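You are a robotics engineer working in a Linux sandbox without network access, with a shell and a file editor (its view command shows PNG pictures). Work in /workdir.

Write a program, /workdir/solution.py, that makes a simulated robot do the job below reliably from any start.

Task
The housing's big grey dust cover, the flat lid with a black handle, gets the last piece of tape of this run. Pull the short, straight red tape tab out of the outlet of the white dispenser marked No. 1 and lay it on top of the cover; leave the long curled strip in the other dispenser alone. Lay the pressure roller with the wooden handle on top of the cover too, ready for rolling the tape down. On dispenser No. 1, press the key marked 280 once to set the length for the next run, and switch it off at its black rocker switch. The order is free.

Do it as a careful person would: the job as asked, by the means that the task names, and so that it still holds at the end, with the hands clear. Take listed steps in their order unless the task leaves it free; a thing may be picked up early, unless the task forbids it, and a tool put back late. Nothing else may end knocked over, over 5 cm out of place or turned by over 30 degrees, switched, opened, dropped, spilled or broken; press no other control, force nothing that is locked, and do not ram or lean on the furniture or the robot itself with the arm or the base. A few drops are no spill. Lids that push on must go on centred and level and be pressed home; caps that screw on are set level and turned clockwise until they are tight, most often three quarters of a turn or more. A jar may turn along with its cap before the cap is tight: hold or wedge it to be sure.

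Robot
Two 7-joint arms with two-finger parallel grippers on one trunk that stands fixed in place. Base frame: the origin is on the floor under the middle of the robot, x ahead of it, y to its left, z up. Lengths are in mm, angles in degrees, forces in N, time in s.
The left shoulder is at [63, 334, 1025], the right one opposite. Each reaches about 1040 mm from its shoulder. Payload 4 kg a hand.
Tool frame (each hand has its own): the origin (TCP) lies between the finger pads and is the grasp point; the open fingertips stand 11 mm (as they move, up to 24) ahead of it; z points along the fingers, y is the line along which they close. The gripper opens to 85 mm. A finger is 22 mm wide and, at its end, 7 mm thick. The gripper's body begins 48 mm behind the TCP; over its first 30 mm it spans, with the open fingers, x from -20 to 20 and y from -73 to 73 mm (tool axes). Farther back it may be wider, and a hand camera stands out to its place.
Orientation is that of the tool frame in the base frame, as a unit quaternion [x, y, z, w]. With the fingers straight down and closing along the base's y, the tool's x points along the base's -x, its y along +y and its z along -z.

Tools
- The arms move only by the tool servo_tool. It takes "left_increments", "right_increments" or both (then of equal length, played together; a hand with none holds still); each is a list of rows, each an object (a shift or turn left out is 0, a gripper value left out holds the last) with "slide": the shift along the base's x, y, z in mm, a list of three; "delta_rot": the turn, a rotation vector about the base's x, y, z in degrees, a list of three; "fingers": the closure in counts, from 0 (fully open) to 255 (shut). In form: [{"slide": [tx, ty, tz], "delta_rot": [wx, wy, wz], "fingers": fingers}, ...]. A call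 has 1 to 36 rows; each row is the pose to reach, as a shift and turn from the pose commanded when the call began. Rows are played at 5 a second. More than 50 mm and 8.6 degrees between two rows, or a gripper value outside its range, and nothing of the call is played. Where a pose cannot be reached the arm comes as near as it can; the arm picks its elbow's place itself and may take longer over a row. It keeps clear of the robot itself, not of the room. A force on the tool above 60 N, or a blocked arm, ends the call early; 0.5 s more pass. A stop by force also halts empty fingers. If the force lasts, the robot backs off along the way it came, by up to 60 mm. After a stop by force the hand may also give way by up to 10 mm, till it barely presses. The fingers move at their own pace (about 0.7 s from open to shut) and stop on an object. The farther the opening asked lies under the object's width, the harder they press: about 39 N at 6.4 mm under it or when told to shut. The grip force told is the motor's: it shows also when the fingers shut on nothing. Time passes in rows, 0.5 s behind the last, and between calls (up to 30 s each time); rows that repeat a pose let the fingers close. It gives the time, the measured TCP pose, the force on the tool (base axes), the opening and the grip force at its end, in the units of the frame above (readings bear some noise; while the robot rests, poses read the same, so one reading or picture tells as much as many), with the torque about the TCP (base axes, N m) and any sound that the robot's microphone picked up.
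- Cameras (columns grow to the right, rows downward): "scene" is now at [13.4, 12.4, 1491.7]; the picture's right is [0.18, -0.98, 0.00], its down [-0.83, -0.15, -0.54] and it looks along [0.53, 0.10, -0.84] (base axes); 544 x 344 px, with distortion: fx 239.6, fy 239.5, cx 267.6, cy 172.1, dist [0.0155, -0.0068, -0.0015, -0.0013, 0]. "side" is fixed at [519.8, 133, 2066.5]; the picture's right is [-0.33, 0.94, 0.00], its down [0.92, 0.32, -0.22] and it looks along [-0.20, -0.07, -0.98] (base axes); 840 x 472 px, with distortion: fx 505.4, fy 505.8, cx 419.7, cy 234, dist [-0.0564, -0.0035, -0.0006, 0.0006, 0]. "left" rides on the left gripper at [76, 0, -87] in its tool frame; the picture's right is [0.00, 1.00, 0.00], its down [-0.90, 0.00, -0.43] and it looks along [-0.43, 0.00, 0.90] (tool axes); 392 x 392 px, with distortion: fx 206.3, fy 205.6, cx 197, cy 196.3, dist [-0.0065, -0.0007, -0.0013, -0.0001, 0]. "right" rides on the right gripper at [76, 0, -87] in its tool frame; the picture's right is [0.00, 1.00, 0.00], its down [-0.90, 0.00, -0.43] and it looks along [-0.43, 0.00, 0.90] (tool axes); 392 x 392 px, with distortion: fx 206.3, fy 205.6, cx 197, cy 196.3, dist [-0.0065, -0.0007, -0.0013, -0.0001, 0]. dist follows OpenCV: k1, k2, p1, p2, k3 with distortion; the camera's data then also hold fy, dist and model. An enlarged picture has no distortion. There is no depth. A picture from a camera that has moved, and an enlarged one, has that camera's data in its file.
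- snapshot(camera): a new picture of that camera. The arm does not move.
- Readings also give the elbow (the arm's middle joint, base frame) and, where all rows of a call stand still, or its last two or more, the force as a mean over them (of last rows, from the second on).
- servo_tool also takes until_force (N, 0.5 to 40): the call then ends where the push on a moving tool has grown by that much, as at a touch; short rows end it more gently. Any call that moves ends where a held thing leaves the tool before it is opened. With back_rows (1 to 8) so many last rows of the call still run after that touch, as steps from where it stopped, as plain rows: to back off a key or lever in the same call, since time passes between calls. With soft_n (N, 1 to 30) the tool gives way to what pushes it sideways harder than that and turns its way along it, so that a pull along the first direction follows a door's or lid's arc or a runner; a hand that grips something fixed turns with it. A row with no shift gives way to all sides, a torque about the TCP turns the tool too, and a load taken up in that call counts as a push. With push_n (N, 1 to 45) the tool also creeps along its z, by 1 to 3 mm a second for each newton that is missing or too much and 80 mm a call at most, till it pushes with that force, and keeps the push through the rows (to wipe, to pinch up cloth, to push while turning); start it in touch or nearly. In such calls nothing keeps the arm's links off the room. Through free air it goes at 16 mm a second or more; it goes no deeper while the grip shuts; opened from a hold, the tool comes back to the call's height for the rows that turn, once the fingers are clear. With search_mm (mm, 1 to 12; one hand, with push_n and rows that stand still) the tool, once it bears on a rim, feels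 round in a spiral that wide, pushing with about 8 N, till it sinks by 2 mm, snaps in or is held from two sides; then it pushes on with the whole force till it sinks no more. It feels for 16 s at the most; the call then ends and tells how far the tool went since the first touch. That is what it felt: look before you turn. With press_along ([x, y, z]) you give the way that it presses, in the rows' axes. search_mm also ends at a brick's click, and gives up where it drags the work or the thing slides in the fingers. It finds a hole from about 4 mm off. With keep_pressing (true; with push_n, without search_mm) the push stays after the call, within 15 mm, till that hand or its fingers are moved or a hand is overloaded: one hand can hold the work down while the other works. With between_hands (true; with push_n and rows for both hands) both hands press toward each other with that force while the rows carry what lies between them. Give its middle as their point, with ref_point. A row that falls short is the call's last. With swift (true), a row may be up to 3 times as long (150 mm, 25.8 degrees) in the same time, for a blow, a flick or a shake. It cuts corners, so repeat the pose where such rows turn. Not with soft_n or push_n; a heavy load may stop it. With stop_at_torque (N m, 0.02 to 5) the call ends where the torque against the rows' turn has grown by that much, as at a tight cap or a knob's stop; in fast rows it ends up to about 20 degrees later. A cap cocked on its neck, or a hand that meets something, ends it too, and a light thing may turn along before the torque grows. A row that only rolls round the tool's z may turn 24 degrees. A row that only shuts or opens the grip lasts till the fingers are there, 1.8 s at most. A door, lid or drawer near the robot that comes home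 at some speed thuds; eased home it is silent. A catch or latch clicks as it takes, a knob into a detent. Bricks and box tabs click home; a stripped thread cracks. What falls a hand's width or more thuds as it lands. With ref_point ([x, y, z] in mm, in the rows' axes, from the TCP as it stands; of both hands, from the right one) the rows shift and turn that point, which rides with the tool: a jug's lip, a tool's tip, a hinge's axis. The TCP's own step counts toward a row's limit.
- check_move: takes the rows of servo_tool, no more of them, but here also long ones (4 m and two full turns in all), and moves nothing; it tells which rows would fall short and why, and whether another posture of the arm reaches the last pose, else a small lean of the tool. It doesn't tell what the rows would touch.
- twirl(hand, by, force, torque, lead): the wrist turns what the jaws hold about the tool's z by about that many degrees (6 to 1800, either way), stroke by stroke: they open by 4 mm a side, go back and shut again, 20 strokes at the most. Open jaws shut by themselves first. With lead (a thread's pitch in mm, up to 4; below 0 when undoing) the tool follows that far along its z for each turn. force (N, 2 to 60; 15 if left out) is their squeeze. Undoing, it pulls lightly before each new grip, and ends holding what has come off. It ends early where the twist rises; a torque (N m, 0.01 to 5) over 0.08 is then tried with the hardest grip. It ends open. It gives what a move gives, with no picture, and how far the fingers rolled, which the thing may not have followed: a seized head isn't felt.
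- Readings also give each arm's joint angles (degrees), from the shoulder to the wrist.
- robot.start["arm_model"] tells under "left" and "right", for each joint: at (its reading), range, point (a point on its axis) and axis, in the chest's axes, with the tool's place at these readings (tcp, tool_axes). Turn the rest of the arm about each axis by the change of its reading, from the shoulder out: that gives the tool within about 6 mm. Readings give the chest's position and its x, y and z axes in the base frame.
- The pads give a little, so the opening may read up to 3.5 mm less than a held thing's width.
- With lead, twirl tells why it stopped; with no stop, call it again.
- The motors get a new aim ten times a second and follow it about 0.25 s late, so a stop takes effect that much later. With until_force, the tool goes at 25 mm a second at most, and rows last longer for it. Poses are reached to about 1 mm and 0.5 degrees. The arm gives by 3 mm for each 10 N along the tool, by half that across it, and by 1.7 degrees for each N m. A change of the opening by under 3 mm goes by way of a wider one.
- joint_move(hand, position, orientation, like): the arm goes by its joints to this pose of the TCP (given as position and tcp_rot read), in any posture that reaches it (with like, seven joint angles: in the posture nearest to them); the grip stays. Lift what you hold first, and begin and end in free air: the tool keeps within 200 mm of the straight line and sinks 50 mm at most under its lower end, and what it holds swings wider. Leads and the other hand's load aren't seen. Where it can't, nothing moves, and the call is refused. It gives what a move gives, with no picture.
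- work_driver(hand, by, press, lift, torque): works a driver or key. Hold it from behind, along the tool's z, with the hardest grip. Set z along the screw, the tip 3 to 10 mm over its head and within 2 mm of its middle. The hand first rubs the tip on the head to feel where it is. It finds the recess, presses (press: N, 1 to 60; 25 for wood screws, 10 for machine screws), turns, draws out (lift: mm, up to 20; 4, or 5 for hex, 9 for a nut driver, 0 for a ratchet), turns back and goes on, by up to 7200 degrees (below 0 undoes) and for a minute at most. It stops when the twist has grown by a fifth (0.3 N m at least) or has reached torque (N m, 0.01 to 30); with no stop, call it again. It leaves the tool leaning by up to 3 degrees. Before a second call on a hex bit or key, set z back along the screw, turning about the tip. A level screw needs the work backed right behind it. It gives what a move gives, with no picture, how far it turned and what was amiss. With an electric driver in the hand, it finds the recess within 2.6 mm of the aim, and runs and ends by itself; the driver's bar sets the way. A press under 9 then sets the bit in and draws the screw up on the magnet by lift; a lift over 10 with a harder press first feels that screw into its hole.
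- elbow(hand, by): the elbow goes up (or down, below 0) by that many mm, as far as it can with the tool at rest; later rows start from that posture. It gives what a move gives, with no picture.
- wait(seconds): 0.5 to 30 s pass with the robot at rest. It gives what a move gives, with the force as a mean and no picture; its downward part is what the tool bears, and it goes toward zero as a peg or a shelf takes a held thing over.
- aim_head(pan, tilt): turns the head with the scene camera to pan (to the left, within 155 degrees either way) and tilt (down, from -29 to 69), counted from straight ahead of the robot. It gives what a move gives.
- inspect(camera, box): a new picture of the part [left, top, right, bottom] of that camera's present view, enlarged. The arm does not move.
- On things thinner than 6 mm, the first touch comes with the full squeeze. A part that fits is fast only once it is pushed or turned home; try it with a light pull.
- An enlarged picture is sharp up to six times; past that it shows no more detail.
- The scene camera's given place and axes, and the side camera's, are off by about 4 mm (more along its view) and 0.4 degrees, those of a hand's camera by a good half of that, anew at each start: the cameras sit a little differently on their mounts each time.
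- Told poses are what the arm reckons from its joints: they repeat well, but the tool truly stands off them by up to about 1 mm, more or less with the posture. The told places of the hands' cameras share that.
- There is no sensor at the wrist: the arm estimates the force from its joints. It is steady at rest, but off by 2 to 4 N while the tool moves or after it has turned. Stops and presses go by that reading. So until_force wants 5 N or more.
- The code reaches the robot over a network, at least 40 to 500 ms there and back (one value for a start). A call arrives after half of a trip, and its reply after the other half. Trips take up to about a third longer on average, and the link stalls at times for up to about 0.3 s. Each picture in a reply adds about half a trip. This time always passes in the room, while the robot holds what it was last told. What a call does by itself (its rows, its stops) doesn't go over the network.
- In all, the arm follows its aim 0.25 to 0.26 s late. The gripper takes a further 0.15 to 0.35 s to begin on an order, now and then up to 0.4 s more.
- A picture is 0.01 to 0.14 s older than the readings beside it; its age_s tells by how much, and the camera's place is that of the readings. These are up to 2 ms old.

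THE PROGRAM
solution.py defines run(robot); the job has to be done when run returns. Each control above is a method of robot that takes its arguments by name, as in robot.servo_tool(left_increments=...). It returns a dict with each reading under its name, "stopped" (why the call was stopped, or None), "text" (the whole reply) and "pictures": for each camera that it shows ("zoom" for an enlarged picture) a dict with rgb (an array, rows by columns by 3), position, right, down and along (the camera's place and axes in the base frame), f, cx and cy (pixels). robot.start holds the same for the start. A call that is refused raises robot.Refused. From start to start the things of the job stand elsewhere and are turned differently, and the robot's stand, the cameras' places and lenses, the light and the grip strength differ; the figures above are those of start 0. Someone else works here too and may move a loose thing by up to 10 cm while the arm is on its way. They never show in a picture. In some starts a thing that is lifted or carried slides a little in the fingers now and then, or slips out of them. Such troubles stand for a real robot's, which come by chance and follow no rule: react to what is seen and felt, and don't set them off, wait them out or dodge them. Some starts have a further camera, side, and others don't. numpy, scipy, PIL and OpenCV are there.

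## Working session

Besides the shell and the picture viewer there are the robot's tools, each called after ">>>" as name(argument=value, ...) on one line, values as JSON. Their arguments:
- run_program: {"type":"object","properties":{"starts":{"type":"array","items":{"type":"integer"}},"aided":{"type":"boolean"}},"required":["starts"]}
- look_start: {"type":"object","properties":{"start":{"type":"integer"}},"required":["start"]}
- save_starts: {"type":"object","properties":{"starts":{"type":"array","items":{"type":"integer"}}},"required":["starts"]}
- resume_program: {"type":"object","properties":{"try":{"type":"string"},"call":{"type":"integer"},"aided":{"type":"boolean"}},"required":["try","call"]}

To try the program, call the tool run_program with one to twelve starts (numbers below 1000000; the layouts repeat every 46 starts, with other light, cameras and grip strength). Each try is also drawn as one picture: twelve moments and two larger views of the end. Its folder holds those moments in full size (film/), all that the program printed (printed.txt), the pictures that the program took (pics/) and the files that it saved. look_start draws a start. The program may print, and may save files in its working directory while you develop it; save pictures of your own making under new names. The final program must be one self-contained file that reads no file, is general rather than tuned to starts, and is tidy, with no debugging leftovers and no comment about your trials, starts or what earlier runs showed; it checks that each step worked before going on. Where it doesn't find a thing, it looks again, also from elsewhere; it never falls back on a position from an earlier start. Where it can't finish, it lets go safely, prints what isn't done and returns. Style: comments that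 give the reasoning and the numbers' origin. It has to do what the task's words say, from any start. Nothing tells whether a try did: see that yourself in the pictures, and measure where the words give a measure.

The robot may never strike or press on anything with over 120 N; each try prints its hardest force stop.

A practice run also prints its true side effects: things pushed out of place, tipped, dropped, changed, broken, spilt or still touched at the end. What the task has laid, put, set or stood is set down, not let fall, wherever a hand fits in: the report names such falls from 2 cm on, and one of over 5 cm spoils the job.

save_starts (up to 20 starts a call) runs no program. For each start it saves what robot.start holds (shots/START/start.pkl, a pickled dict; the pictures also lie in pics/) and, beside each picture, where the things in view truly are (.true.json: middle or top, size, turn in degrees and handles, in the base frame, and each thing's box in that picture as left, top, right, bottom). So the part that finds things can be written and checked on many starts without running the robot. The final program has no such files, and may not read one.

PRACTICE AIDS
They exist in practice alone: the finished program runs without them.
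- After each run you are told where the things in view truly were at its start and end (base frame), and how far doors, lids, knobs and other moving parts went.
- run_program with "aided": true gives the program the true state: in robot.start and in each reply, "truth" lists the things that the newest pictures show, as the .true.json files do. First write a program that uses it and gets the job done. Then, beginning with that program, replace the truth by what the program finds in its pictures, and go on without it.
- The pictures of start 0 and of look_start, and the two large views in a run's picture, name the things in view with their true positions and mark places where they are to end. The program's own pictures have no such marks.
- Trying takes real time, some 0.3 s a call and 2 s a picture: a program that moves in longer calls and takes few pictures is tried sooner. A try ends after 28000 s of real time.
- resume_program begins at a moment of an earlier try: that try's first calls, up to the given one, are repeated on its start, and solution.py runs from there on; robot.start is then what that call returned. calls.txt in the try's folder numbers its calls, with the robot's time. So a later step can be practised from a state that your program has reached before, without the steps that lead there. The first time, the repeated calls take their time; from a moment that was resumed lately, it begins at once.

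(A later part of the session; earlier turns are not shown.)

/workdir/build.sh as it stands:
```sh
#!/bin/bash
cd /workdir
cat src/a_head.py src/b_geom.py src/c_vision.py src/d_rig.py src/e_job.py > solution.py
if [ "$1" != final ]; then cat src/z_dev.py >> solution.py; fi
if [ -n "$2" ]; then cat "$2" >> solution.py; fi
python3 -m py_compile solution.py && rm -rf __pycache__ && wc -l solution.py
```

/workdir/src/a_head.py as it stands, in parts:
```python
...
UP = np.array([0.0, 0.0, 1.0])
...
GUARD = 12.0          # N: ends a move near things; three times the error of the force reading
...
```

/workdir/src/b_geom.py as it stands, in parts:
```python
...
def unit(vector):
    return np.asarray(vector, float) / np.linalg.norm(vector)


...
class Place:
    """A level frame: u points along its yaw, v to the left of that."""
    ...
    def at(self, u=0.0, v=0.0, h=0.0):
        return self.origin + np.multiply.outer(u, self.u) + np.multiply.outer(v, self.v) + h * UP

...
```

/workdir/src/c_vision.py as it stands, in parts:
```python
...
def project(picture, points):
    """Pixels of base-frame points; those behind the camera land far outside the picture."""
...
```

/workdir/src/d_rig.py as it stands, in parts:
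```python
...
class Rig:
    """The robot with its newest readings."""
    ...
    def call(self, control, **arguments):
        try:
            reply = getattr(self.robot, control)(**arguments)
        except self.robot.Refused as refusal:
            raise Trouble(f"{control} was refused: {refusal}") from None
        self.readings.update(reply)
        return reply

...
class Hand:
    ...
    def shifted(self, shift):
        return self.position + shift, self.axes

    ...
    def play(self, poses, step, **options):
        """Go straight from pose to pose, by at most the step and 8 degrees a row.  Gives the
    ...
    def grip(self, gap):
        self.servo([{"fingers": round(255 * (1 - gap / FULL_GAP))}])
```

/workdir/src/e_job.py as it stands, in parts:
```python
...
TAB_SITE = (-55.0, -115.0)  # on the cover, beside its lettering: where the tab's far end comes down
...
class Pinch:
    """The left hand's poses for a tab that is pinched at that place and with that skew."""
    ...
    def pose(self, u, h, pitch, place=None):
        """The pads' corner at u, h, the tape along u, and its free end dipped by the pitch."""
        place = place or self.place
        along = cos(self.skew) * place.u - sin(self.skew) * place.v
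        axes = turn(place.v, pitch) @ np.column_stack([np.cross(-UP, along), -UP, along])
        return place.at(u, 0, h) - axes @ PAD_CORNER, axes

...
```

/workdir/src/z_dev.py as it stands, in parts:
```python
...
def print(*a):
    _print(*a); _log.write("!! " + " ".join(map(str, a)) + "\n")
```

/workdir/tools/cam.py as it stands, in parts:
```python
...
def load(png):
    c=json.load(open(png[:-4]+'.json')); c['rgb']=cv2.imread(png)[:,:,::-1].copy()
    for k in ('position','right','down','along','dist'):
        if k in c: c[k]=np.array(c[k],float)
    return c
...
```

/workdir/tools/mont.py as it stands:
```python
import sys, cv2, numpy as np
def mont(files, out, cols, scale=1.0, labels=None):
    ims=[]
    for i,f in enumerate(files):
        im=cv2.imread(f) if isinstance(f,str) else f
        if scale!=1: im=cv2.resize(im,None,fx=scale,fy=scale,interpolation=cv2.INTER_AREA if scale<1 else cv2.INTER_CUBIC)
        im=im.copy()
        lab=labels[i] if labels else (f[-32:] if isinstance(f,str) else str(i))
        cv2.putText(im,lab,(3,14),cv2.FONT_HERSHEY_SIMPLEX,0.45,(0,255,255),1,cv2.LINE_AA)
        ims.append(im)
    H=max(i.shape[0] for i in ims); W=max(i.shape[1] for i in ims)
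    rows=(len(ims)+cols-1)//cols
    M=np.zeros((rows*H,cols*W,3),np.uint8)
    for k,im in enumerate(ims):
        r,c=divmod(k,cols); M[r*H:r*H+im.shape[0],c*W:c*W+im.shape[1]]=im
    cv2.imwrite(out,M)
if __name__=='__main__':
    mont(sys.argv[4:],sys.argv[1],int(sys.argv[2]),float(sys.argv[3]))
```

```bash
cd /workdir && ls runs/016_start14/pics/*.png | head -30; python3 tools/mont.py tmp/m.png 4 0.85 $(ls runs/016_start14/pics/*zoom*.png)
```

```text
runs/016_start14/pics/127_right.png
runs/016_start14/pics/128_zoom.png
runs/016_start14/pics/130_zoom.png
runs/016_start14/pics/132_zoom.png
runs/016_start14/pics/134_zoom.png
runs/016_start14/pics/137_zoom.png
runs/016_start14/pics/139_zoom.png
runs/016_start14/pics/141_zoom.png
runs/016_start14/pics/143_zoom.png
runs/016_start14/pics/145_zoom.png
runs/016_start14/pics/147_zoom.png
runs/016_start14/pics/149_zoom.png
runs/016_start14/pics/151_zoom.png
runs/016_start14/pics/154_zoom.png
runs/016_start14/pics/156_zoom.png
runs/016_start14/pics/158_zoom.png
```

View /workdir/tmp/m.png

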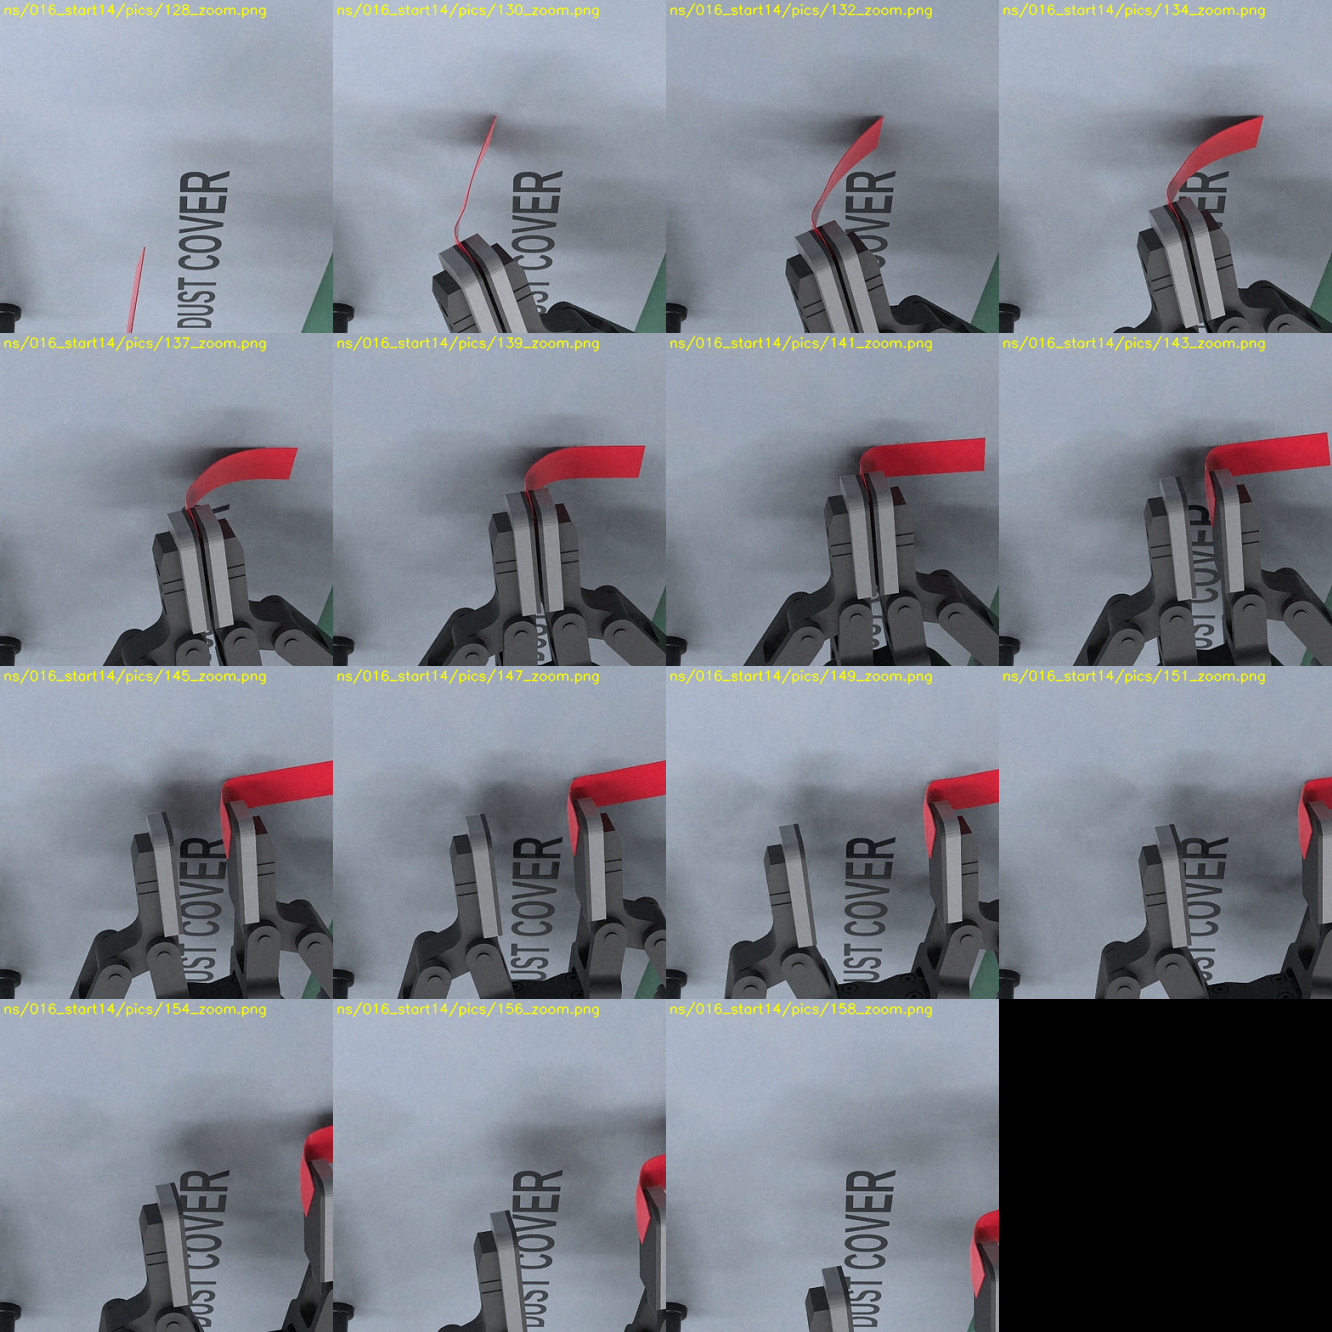

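```bash
cd /workdir && cat > exp/e11.py <<'EOF'
def setup(robot):
    rig=Rig.__new__(Rig); rig.robot=robot; rig.readings=dict(robot.start)
    class H(Hand):
        def __init__(s,rig,side): s.rig=rig; s.side=side; s.eye_error=np.zeros(3); s.eye=np.array([76,0,-87.])
    rig.left,rig.right=H(rig,'left'),H(rig,'right')
    return rig
def run(robot):
    rig=setup(robot); hand=rig.left
    cover=Place([622.7,348.1,783.1],0); pinch=Pinch(None,55); site=cover.shifted(*TAB_SITE)
    z=unit([0,0.75,-0.66]); y=np.array([-1.,0,0]); Ro=np.column_stack([np.cross(y,z),y,z])
    if Ro[2,0]>0: Ro=Ro@np.diag([-1,-1,1.])
    rig.call('joint_move',hand='right',position=[530,60,960],orientation=Rotation.from_matrix(Ro).as_quat().tolist())
    rig.right.grip(85)
    C=rig.look('right')
    def look(tag):
        r=rig.call('inspect',camera='right',box=BOX)
        t=[x for x in r['truth'] if x['name']=='tape tab']
        print(tag,t and (t[0]['own_corners'],t[0]['lies_open']),hand.position,hand.gap,rig.readings['left_contact_force'])
    c=project(C,site.at(-35,0,15)); BOX=[int(c[0]-40),int(c[1]-40),int(c[0]+40),int(c[1]+40)]
    L=((-13,57,40),(-22,47,40),(-31,37,40),(-36,30,45),(-40,21.5,55),(-42.5,14,66),(-43.5,6,80))
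    for k in L: hand.play([pinch.pose(*k,site)],3.0,until_force=GUARD); look(k)
    for gap in (10,20,30,45): hand.grip(gap); look(gap)
    hand.play([hand.shifted(-15*cover.u)],4.0); look('back')
    hand.play([hand.shifted(-15*cover.u)],4.0); look('back')
    hand.play([hand.shifted(30*UP)],4.0); look('up')
EOF
./build.sh final exp/e11.py
```

```text
969 solution.py
```

>>> resume_program(try="runs/014_start14", call=97, aided=true)

```text
start 14: the program ran to its end; ended at 209 s after 31 calls; force stops 0; side effects: none; picture: runs/017_start14/film.png
truly, at the start (base frame, mm): tape tab middle [411.0, -209.0, 859.0], its own corners [[380.0, -203.0, 856.0], [383.0, -223.0, 856.0], [442.0, -215.0, 860.0], [439.0, -195.0, 860.0]], 100% lying open; dust cover middle [620.0, 350.0, 806.0], turned -90.0 degrees; pressure roller middle [500.0, -59.0, 789.0], turned 178.0 degrees; first dispenser short length key middle [525.0, -252.0, 936.0], slid to -0.0 (shut 0.0, open 2.0); first dispenser power switch middle [462.0, -261.0, 939.0], turned to 7.0 degrees (shut -7.0, open 7.0); first dispenser roller knob middle [458.0, -203.0, 946.0], turned to 70.0 degrees (shut -70.0, open 70.0); first dispenser feed key middle [487.0, -257.0, 936.0], slid to -0.0 (shut 0.0, open 2.0); second dispenser roller knob middle [476.0, -343.0, 946.0], turned to 70.0 degrees (shut -70.0, open 70.0); first dispenser tab length key middle [506.0, -255.0, 936.0], slid to -0.0 (shut 0.0, open 2.0); first dispenser long length key middle [544.0, -250.0, 936.0], slid to -0.0 (shut 0.0, open 2.0); second dispenser power switch middle [480.0, -401.0, 939.0], turned to 7.0 degrees (shut -7.0, open 7.0); second dispenser feed key middle [505.0, -397.0, 936.0], slid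 to -0.0 (shut 0.0, open 2.0); first dispenser mode switch middle [598.0, -243.0, 939.0], turned to -7.0 degrees (shut -7.0, open 7.0); second dispenser tab length key middle [524.0, -395.0, 936.0], slid to -0.0 (shut 0.0, open 2.0); second dispenser short length key middle [543.0, -392.0, 936.0], slid to -0.0 (shut 0.0, open 2.0); second dispenser long length key middle [562.0, -390.0, 936.0], slid to -0.0 (shut 0.0, open 2.0)
truly, at the end (base frame, mm): tape tab middle [533.0, 235.0, 783.0], its own corners [[505.0, 248.0, 783.0], [503.0, 229.0, 783.0], [559.0, 222.0, 783.0], [563.0, 241.0, 783.0]], 100% lying open; dust cover middle [620.0, 350.0, 806.0], turned -90.0 degrees; pressure roller middle [616.0, 97.0, 796.0], turned -156.0 degrees; first dispenser short length key middle [525.0, -252.0, 936.0], slid to -0.0 (shut 0.0, open 2.0); first dispenser power switch middle [462.0, -261.0, 939.0], turned to -7.0 degrees (shut -7.0, open 7.0); pressure roller wheel middle [543.0, 64.0, 801.0], turned to 35.2 degrees (shut 0.0, open 360.0); tape roll middle [715.0, -67.0, 830.0], turned -10.0 degrees; first dispenser reel hub middle [615.0, -188.0, 910.0], turned to 0.0 degrees (shut 0.0, open 360.0); tape roll middle [716.0, -69.0, 810.0], turned -50.0 degrees; first dispenser roller knob middle [458.0, -203.0, 946.0], turned to 70.0 degrees (shut -70.0, open 70.0); tape roll middle [715.0, -71.0, 790.0], turned -90.0 degrees; first tape dispenser middle [533.0, -209.0, 857.0], turned -82.0 degrees; first dispenser mode switch middle [598.0, -243.0, 939.0], turned to -7.0 degrees (shut -7.0, open 7.0); first dispenser long length key middle [544.0, -250.0, 936.0], slid to -0.0 (shut 0.0, open 2.0); first dispenser tab length key middle [506.0, -255.0, 936.0],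 slid to -0.0 (shut 0.0, open 2.0); first dispenser feed key middle [487.0, -257.0, 936.0], slid to -0.0 (shut 0.0, open 2.0)
truly, parts that move: first dispenser short length key slides from 0 (shut) to 2 (open) mm: -0 at the start, -0 to -0 on the way, -0 at the end; first dispenser power switch turns from -7 (shut) to 7 (open) degrees: 7 at the start, -7 to 7 on the way, -7 at the end; first dispenser roller knob turns from -70 (shut) to 70 (open) degrees: 70 at the start, 70 to 70 on the way, 70 at the end; first dispenser feed key slides from 0 (shut) to 2 (open) mm: -0 at the start, -0 to -0 on the way, -0 at the end; second dispenser roller knob turns from -70 (shut) to 70 (open) degrees: 70 at the start, 70 to 70 on the way, 70 at the end; first dispenser tab length key slides from 0 (shut) to 2 (open) mm: -0 at the start, -0 to -0 on the way, -0 at the end; first dispenser long length key slides from 0 (shut) to 2 (open) mm: -0 at the start, -0 to -0 on the way, -0 at the end; second dispenser power switch turns from -7 (shut) to 7 (open) degrees: 7 at the start, 7 to 7 on the way, 7 at the end
(-13, 57, 40) ([[544.0, 246.0, 850.0], [544.0, 226.0, 850.0], [560.0, 226.0, 795.0], [564.0, 245.0, 796.0]], 0.37) [538.4 246.4 853.4] 1.1 [-2.8, -2.4, 1.7]
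(-22, 47, 40) ([[535.0, 245.0, 840.0], [535.0, 225.0, 840.0], [552.0, 225.0, 786.0], [556.0, 244.0, 786.0]], 0.41) [529.3 246.2 843.8] 1.1 [1.5, 2.1, -1.7]
(-31, 37, 40) ([[527.0, 244.0, 830.0], [527.0, 224.0, 830.0], [560.0, 222.0, 783.0], [563.0, 241.0, 783.0]], 0.81) [521.  245.1 834. ] 1.1 [-0.5, -1.0, 1.0]
(-36, 30, 45) ([[522.0, 246.0, 824.0], [522.0, 226.0, 824.0], [560.0, 222.0, 783.0], [563.0, 241.0, 783.0]], 0.81) [516.6 246.6 827.7] 1.1 [0.7, -0.2, -1.3]
(-40, 21.5, 55) ([[520.0, 245.0, 817.0], [520.0, 225.0, 817.0], [560.0, 222.0, 783.0], [563.0, 241.0, 783.0]], 0.81) [515.4 246.  821.8] 1.1 [0.9, 1.5, -0.7]
(-42.5, 14, 66) ([[520.0, 245.0, 811.0], [520.0, 225.0, 811.0], [560.0, 222.0, 783.0], [563.0, 241.0, 783.0]], 0.81) [517.1 246.1 816.6] 1.1 [0.8, -1.4, 0.8]
(-43.5, 6, 80) ([[522.0, 245.0, 804.0], [522.0, 226.0, 804.0], [560.0, 222.0, 783.0], [563.0, 241.0, 783.0]], 0.85) [520.4 246.5 809.5] 1.1 [-0.4, 0.0, 2.6]
10 ([[517.0, 246.0, 802.0], [517.0, 226.0, 802.0], [560.0, 222.0, 783.0], [563.0, 241.0, 783.0]], 0.91) [519.9 246.8 809.1] 10.4 [-0.7, 0.7, -0.2]
20 ([[513.0, 245.0, 801.0], [513.0, 226.0, 800.0], [560.0, 222.0, 783.0], [563.0, 241.0, 783.0]], 0.93) [520.5 246.  809.1] 20.0 [-0.4, 0.7, 0.9]
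30 ([[509.0, 246.0, 797.0], [509.0, 227.0, 798.0], [559.0, 222.0, 783.0], [563.0, 241.0, 783.0]], 0.98) [520.6 246.1 809.1] 30.0 [-0.7, 0.6, 1.0]
45 ([[505.0, 248.0, 783.0], [503.0, 229.0, 783.0], [559.0, 222.0, 783.0], [563.0, 241.0, 783.0]], 1.0) [520.6 246.1 809.1] 45.1 [-0.8, 1.0, 1.6]
back ([[505.0, 248.0, 783.0], [503.0, 229.0, 783.0], [559.0, 222.0, 783.0], [563.0, 241.0, 783.0]], 1.0) [505.1 246.4 808.8] 45.1 [1.1, 1.6, 1.2]
back ([[505.0, 248.0, 783.0], [503.0, 229.0, 783.0], [559.0, 222.0, 783.0], [563.0, 241.0, 783.0]], 1.0) [490.  246.2 808.8] 45.1 [0.0, 2.7, -0.3]
up ([[505.0, 248.0, 783.0], [503.0, 229.0, 783.0], [559.0, 222.0, 783.0], [563.0, 241.0, 783.0]], 1.0) [490.1 246.4 839.4] 45.1 [0.1, 0.8, 0.4]
```

```bash
cd /workdir && python3 tools/mont.py tmp/m.png 5 0.7 $(ls runs/017_start14/pics/*zoom*.png)
```

```text
(no output)
```

View /workdir/tmp/m.png

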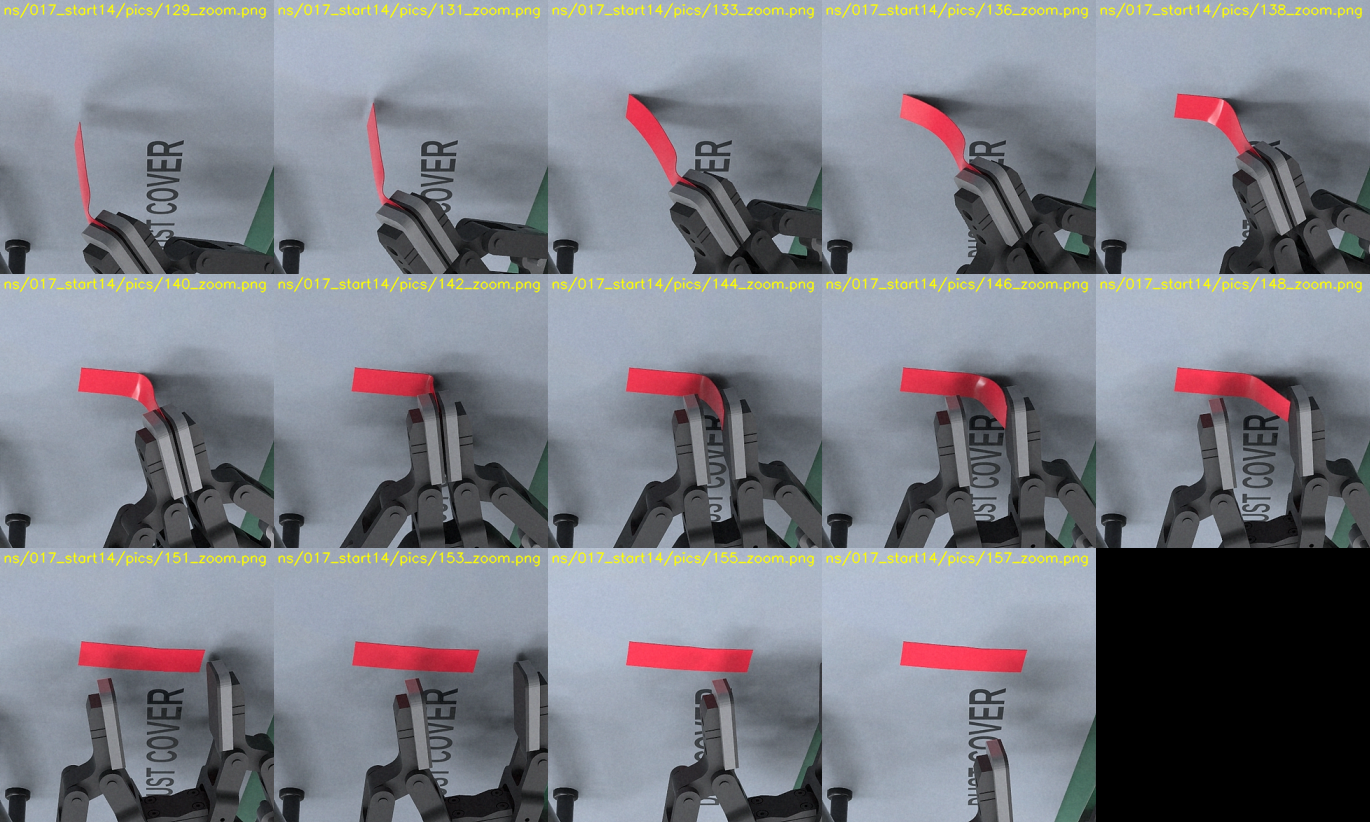

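```bash
cd /workdir && cat tools/lg.sh; for s in 2 9 14 16; do echo == $s; grep -E "joint left" runs/014_start$s/log.txt | sed -E 's/F=\[[^]]*\]//; s/gf=[0-9.]*//' | cut -c1-200; grep -B8 "gap=10.4" runs/014_start$s/log.txt | grep "servo left" | sed -E 's/F=\[[^]]*\]//; s/gf=[0-9.]*//'| cut -c1-200; done; ls tools
```

```text
#!/bin/bash
# usage: lg.sh run [from-pattern]
sed -e 's/ el=\[[^]]*\]//' -e 's/ q=\[[^]]*\]//' -e 's/ uf=None//' -e 's/stopped in row \([0-9]*\) ([a-z ]*): the force on the tool changed.*/FORCESTOP \1/' runs/$1/log.txt | grep -av '^snapshot\|^inspect\|^aim\|>> read \|find_handles' | cut -c1-170
== 2
t=9.1 joint left n=0 uf=None p=[329.7, 330.4, 1219.6]  gap=85.3  q=[2.3, -4.7, 2.3, 79.1, 0.2, 105.4, 150.0] el=[26.0, 337.0, 1444.0]  
t=106.1 joint left n=0 uf=None p=[329.6, 329.8, 1220.1]  gap=44.0  q=[0.6, -4.7, 0.7, 78.9, 0.1, 105.5, 150.1] el=[25.9, 336.0, 1443.9]  
t=126.6 joint left n=0 uf=None p=[290.2, -202.2, 1093.4]  gap=34.8  q=[93.9, 11.0, 20.7, 123.5, -40.2, -22.7, 77.7] el=[60.0, 247.0, 1437.0]  
t=193.5 joint left n=0 uf=None p=[330.3, 330.9, 1219.6]  gap=0.0  q=[2.8, -4.4, 3.0, 78.8, 0.2, 105.8, 150.0] el=[28.0, 337.1, 1443.9]  
== 9
t=8.2 joint left n=0 uf=None p=[329.4, 329.9, 1220.1]  gap=85.3  q=[2.8, -4.5, 2.8, 78.8, 0.1, 105.8, 150.1] el=[28.0, 337.0, 1444.1]  
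t=124.0 joint left n=0 uf=None p=[330.6, 329.4, 1219.8]  gap=44.4  q=[1.2, -4.4, 1.3, 78.7, 0.0, 105.7, 150.0] el=[28.0, 335.9, 1443.9]  
t=147.6 joint left n=0 uf=None p=[340.0, -201.4, 1093.7]  gap=35.1  q=[64.9, 12.8, -2.9, 120.7, -30.2, -21.9, 75.1] el=[103.9, 248.0, 1434.9]  
t=218.0 joint left n=0 uf=None p=[331.0, 329.9, 1220.2]  gap=0.0  q=[1.1, -4.3, 1.1, 78.5, 0.2, 105.9, 150.0] el=[28.9, 335.9, 1444.1]  
t=186.9 servo left n=6 uf=None p=[488.0, 249.5, 920.9]  gap=1.5  q=[-70.8, 89.4, -97.2, 117.8, 55.7, 42.4, 70.5] el=[186.9, 730.9, 1035.1]  
t=190.4 servo left n=2 uf=None p=[487.8, 248.5, 895.6]  gap=1.5  q=[-70.8, 92.1, -94.6, 118.3, 58.9, 41.4, 71.0] el=[187.0, 730.9, 1015.0]  
t=193.8 servo left n=13 uf=12.0 p=[488.0, 249.6, 844.9]  gap=1.5  q=[-71.6, 97.2, -88.8, 118.2, 63.3, 39.1, 74.7] el=[181.0, 730.0, 977.9]  
t=197.8 servo left n=16 uf=12.0 p=[471.6, 248.4, 810.7]  gap=1.5  q=[-67.2, 95.8, -85.9, 111.1, 53.9, 48.3, 68.4] el=[212.0, 721.0, 987.8]  
t=199.2 servo left n=1 uf=None p=[471.6, 248.7, 810.7]  gap=10.4  q=[-67.2, 95.8, -85.9, 111.1, 53.9, 48.3, 68.4] el=[212.0, 721.0, 987.8]  
== 14
t=6.4 joint left n=0 uf=None p=[329.7, 330.5, 1220.0]  gap=85.1  q=[3.9, -4.7, 3.9, 79.0, 0.1, 105.6, 150.1] el=[26.0, 337.9, 1443.9]  
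t=109.8 joint left n=0 uf=None p=[330.0, 329.8, 1220.2]  gap=44.4  q=[2.6, -4.5, 2.4, 78.8, 0.2, 105.7, 149.9] el=[26.8, 337.0, 1444.0]  
t=130.3 joint left n=0 uf=None p=[390.4, -201.5, 1093.8]  gap=35.1  q=[52.7, 15.6, -8.5, 116.8, -17.0, -19.1, 67.2] el=[131.9, 243.8, 1430.0]  
t=195.6 joint left n=0 uf=None p=[330.3, 330.4, 1219.3]  gap=1.1  q=[2.9, -4.4, 3.0, 78.8, 0.1, 105.7, 150.1] el=[28.0, 337.0, 1444.0]  
t=166.7 servo left n=6 uf=None p=[538.0, 246.9, 921.2]  gap=1.1  q=[-65.6, 87.0, -94.0, 109.0, 49.4, 41.6, 78.3] el=[222.0, 716.9, 1053.0]  
t=169.4 servo left n=2 uf=None p=[537.7, 245.8, 894.7]  gap=1.1  q=[-65.6, 89.5, -91.3, 109.6, 51.4, 39.8, 80.0] el=[223.0, 718.1, 1035.0]  
t=172.6 servo left n=13 uf=12.0 p=[537.1, 245.8, 845.2]  gap=1.1  q=[-65.6, 93.4, -86.3, 109.6, 54.9, 37.4, 82.5] el=[222.9, 718.0, 1006.1]  
t=176.4 servo left n=16 uf=12.0 p=[521.4, 246.9, 809.9]  gap=1.1  q=[-61.4, 93.2, -83.7, 101.5, 46.3, 48.6, 75.8] el=[251.9, 704.0, 1008.1]  
t=178.1 servo left n=1 uf=None p=[521.3, 246.7, 810.0]  gap=10.4  q=[-61.4, 93.1, -83.7, 101.5, 46.3, 48.6, 75.7] el=[251.9, 704.0, 1008.1]  
== 16
t=6.6 joint left n=0 uf=None p=[329.6, 330.2, 1220.1]  gap=85.0  q=[3.9, -4.7, 3.9, 78.9, 0.1, 105.6, 150.1] el=[25.9, 337.9, 1443.9]  
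t=115.0 joint left n=0 uf=None p=[329.6, 329.9, 1220.4]  gap=44.5  q=[1.3, -4.6, 1.3, 78.8, 0.2, 105.7, 149.9] el=[26.1, 336.1, 1443.9]  
t=136.1 joint left n=0 uf=None p=[288.3, -249.9, 1094.1]  gap=35.5  q=[78.6, 16.3, 0.1, 115.4, -53.9, -26.0, 92.0] el=[88.9, 214.9, 1428.9]  
t=203.7 joint left n=0 uf=None p=[330.0, 330.2, 1220.6]  gap=0.0  q=[2.3, -4.4, 2.3, 78.6, 0.3, 106.0, 149.9] el=[28.0, 336.9, 1444.0]  
cam.py
lg.sh
mont.py
t_hand.py
t_hand2.py
t_hand3.py
t_plan.py
t_scene.py
```

```bash
cd /workdir && for s in 2 9 14 16; do echo == $s; grep -E "find_cover|moved_cover" runs/014_start$s/log.txt; ls runs/014_start$s/pics | grep scene.png | tr '\n' ' '; done; python3 - <<'EOF'
import pickle,json
s=pickle.load(open('shots/0/start.pkl','rb'))
print(json.dumps(s['arm_model']['left'],indent=0)[:2500].replace('\n',' '))
EOF
```

```text
== 2
   >> find_cover -> P([524.7, 422.1, 783.7],1.5)
   >> find_cover -> P([518.8, 418.7, 783.7],1.0)
   >> moved_cover -> None
   >> find_cover -> P([524.7, 422.1, 783.7],1.5)
   >> find_cover -> P([524.7, 422.1, 783.7],1.5)
   >> find_cover -> P([518.8, 421.9, 783.7],1.5)
   >> moved_cover -> None
   >> find_cover -> P([524.7, 425.1, 783.7],1.5)
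   >> find_cover -> P([524.7, 425.1, 783.7],1.5)
000_scene.png 005_scene.png 054_scene.png 056_scene.png 073_scene.png 081_scene.png 083_scene.png 085_scene.png 115_scene.png 131_scene.png 133_scene.png 136_scene.png 138_scene.png == 9
   >> find_cover -> P([572.2, 351.8, 783.3],0.5)
   >> find_cover -> P([570.5, 313.7, 783.3],-0.5)
   >> moved_cover -> P([570.5, 313.7, 783.3],-0.5)
   >> find_cover -> P([573.5, 313.7, 783.3],-0.5)
   >> moved_cover -> None
   >> find_cover -> P([572.2, 351.8, 783.3],0.5)
   >> find_cover -> P([572.2, 351.8, 783.3],0.5)
   >> find_cover -> P([571.8, 340.8, 783.3],0.5)
   >> moved_cover -> None
   >> find_cover -> P([571.7, 352.8, 783.3],0.5)
   >> find_cover -> P([572.2, 351.8, 783.3],0.5)
000_scene.png 005_scene.png 055_scene.png 057_scene.png 074_scene.png 077_scene.png 084_scene.png 086_scene.png 088_scene.png 117_scene.png 132_scene.png 134_scene.png 137_scene.png 139_scene.png == 14
   >> find_cover -> P([622.7, 348.0, 783.1],-0.5)
   >> find_cover -> P([622.3, 326.7, 783.1],0.0)
   >> moved_cover -> P([622.3, 326.7, 783.1],0.0)
   >> find_cover -> P([622.2, 326.7, 783.1],-0.5)
   >> moved_cover -> None
   >> find_cover -> P([622.7, 348.1, 783.1],0.0)
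   >> find_cover -> P([622.7, 348.1, 783.1],0.0)
   >> find_cover -> P([622.3, 335.7, 783.1],0.0)
   >> moved_cover -> None
   >> find_cover -> P([622.7, 348.1, 783.1],0.0)
   >> find_cover -> P([622.7, 348.1, 783.1],0.0)
   >> find_cover -> P([622.7, 348.1, 783.1],0.0)
   >> find_cover -> P([622.7, 348.1, 783.1],0.0)
000_scene.png 005_scene.png 054_scene.png 056_scene.png 073_scene.png 076_scene.png 083_scene.png 085_scene.png 087_scene.png 116_scene.png 131_scene.png 134_scene.png 137_scene.png 140_scene.png 142_scene.png == 16
   >> find_cover -> P([477.6, 342.0, 783.8],6.5)
   >> find_cover -> P([484.5, 276.3, 783.8],6.0)
   >> moved_cover -> P([484.5, 276.3, 783.8],6.0)
   >> find_cover -> P([481.4, 303.2, 783.8],6.5)
   >> moved_cover -> P([481.4, 303.2, 783.8],6.5)
   >> find_cover -> P([480.5, 300.4, 783.8],5.0)
   >> moved_cover -> None
   >> find_cover -> P([480.5, 342.3, 783.8],6.5)
   >> find_cover -> P([477.6, 342.0, 783.8],6.5)
   >> find_cover -> P([478.6, 333.1, 783.8],6.5)
   >> moved_cover -> None
   >> find_cover -> P([477.6, 342.0, 783.8],6.5)
   >> find_cover -> P([477.6, 342.0, 783.8],6.5)
000_scene.png 005_scene.png 054_scene.png 056_scene.png 073_scene.png 076_scene.png 079_scene.png 086_scene.png 088_scene.png 090_scene.png 120_scene.png 135_scene.png 137_scene.png 140_scene.png 142_scene.png { "at": [ 39.3, 14.97, -2.54, 62.5, 0.58, 102.57, 138.36 ], "range": [ [ -175.0, 175.0 ], [ -126.0, 126.0 ], [ -175.0, 175.0 ], [ 2.0, 145.0 ], [ -175.0, 175.0 ], [ -117.0, 117.0 ], [ -175.0, 175.0 ] ], "point": [ [ 60.0, 330.0, -128.4 ], [ 63.4, 334.2, 0.0 ], [ 109.5, 304.7, 203.2 ], [ 147.3, 265.5, 406.6 ], [ 295.2, 125.7, 451.9 ], [ 372.4, 56.9, 474.9 ], [ 372.0, 56.6, 307.5 ] ], "axis": [ [ 0.0, 0.0, -1.0 ], [ 0.6334, 0.7738, 0.0 ], [ 0.1999, -0.1636, 0.9661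 ], [ 0.6659, 0.7459, -0.0115 ], [ 0.7298, -0.6482, 0.2173 ], [ 0.6643, 0.7475, -0.0016 ], [ -0.0014, -0.0009, -1.0 ] ], "slides": [ false, false, false, false, false, false, false ], "tcp": [ 371.8, 56.4, 165.4 ], "tool_axes": [ [ -1.0, -0.0002, 0.0014 ], [ -0.0002, 1.0, -0.0009 ], [ -0.0014, -0.0009, -1.0 ] ] }
```

```bash
cd /workdir && python3 tools/mont.py tmp/m.png 2 1.2 runs/014_start16/pics/073_scene.png runs/014_start9/pics/074_scene.png runs/014_start16/pics/120_scene.png runs/014_start14/pics/116_scene.png; cat tools/t_scene.py | head -40; cat tools/cam.py
```

```text
import sys,json,pickle,time,glob
exec(''.join(open(f'/workdir/src/{n}.py').read() for n in ('a_head','b_geom','c_vision')))
for s in range(20):
    d=pickle.load(open(f'/workdir/shots/{s}/start.pkl','rb')); p=d['pictures']['scene']
    T={}
    for f in glob.glob(f'/workdir/shots/{s}/pics/*.true.json'):
        for t in json.load(open(f))['things']: T[t['name']]=t
    t0=time.time(); D=find_dispensers(p,934); t1=time.time()
    C=find_cover(p,783,np.zeros(p['rgb'].shape[:2],bool)); t2=time.time()
    R=find_roller(p,Place((500,100,792),0),750,2.5); t3=time.time()
    k=Place(T['first dispenser short length key']['centre'],7.6).shifted(-13)
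    r=T['pressure roller']; rp=Place(r['centre'],r['yaw']).shifted(-36)
    c=T['dust cover']; cp=Place(c['centre'],wrap(c['yaw']+90,180))
    e=lambda a,b: None if a is None else (b.local(a.origin)[:2].round().astype(int).tolist(),round(wrap(a.yaw-b.yaw)))
    print(s,[e(x,k) for x in D],'cov',e(C,cp),'rol',e(R,rp),'%.1f %.1f %.1f'%(t1-t0,t2-t1,t3-t2))
import json, cv2, numpy as np
def load(png):
    c=json.load(open(png[:-4]+'.json')); c['rgb']=cv2.imread(png)[:,:,::-1].copy()
    for k in ('position','right','down','along','dist'):
        if k in c: c[k]=np.array(c[k],float)
    return c
def project(c,P):
    d=np.asarray(P,float)-c['position']; z=d@c['along']; x=d@c['right']/z; y=d@c['down']/z
    if 'dist' in c:
        k1,k2,p1,p2,k3=c['dist']; r2=x*x+y*y; g=1+r2*(k1+r2*(k2+r2*k3))
        x,y=x*g+2*p1*x*y+p2*(r2+2*x*x), y*g+p1*(r2+2*y*y)+2*p2*x*y
    return np.stack([c['cx']+c['f']*x,c['cy']+c.get('fy',c['f'])*y],-1)
def rect(c,O,ex,ey,xr,yr,res):
    xs=np.arange(xr[0],xr[1],res); ys=np.arange(yr[0],yr[1],res)
    P=np.asarray(O)+xs[None,:,None]*np.asarray(ex)+ys[:,None,None]*np.asarray(ey)
    m=project(c,P).astype(np.float32)
    return cv2.remap(c['rgb'],m[...,0],m[...,1],cv2.INTER_CUBIC)
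```

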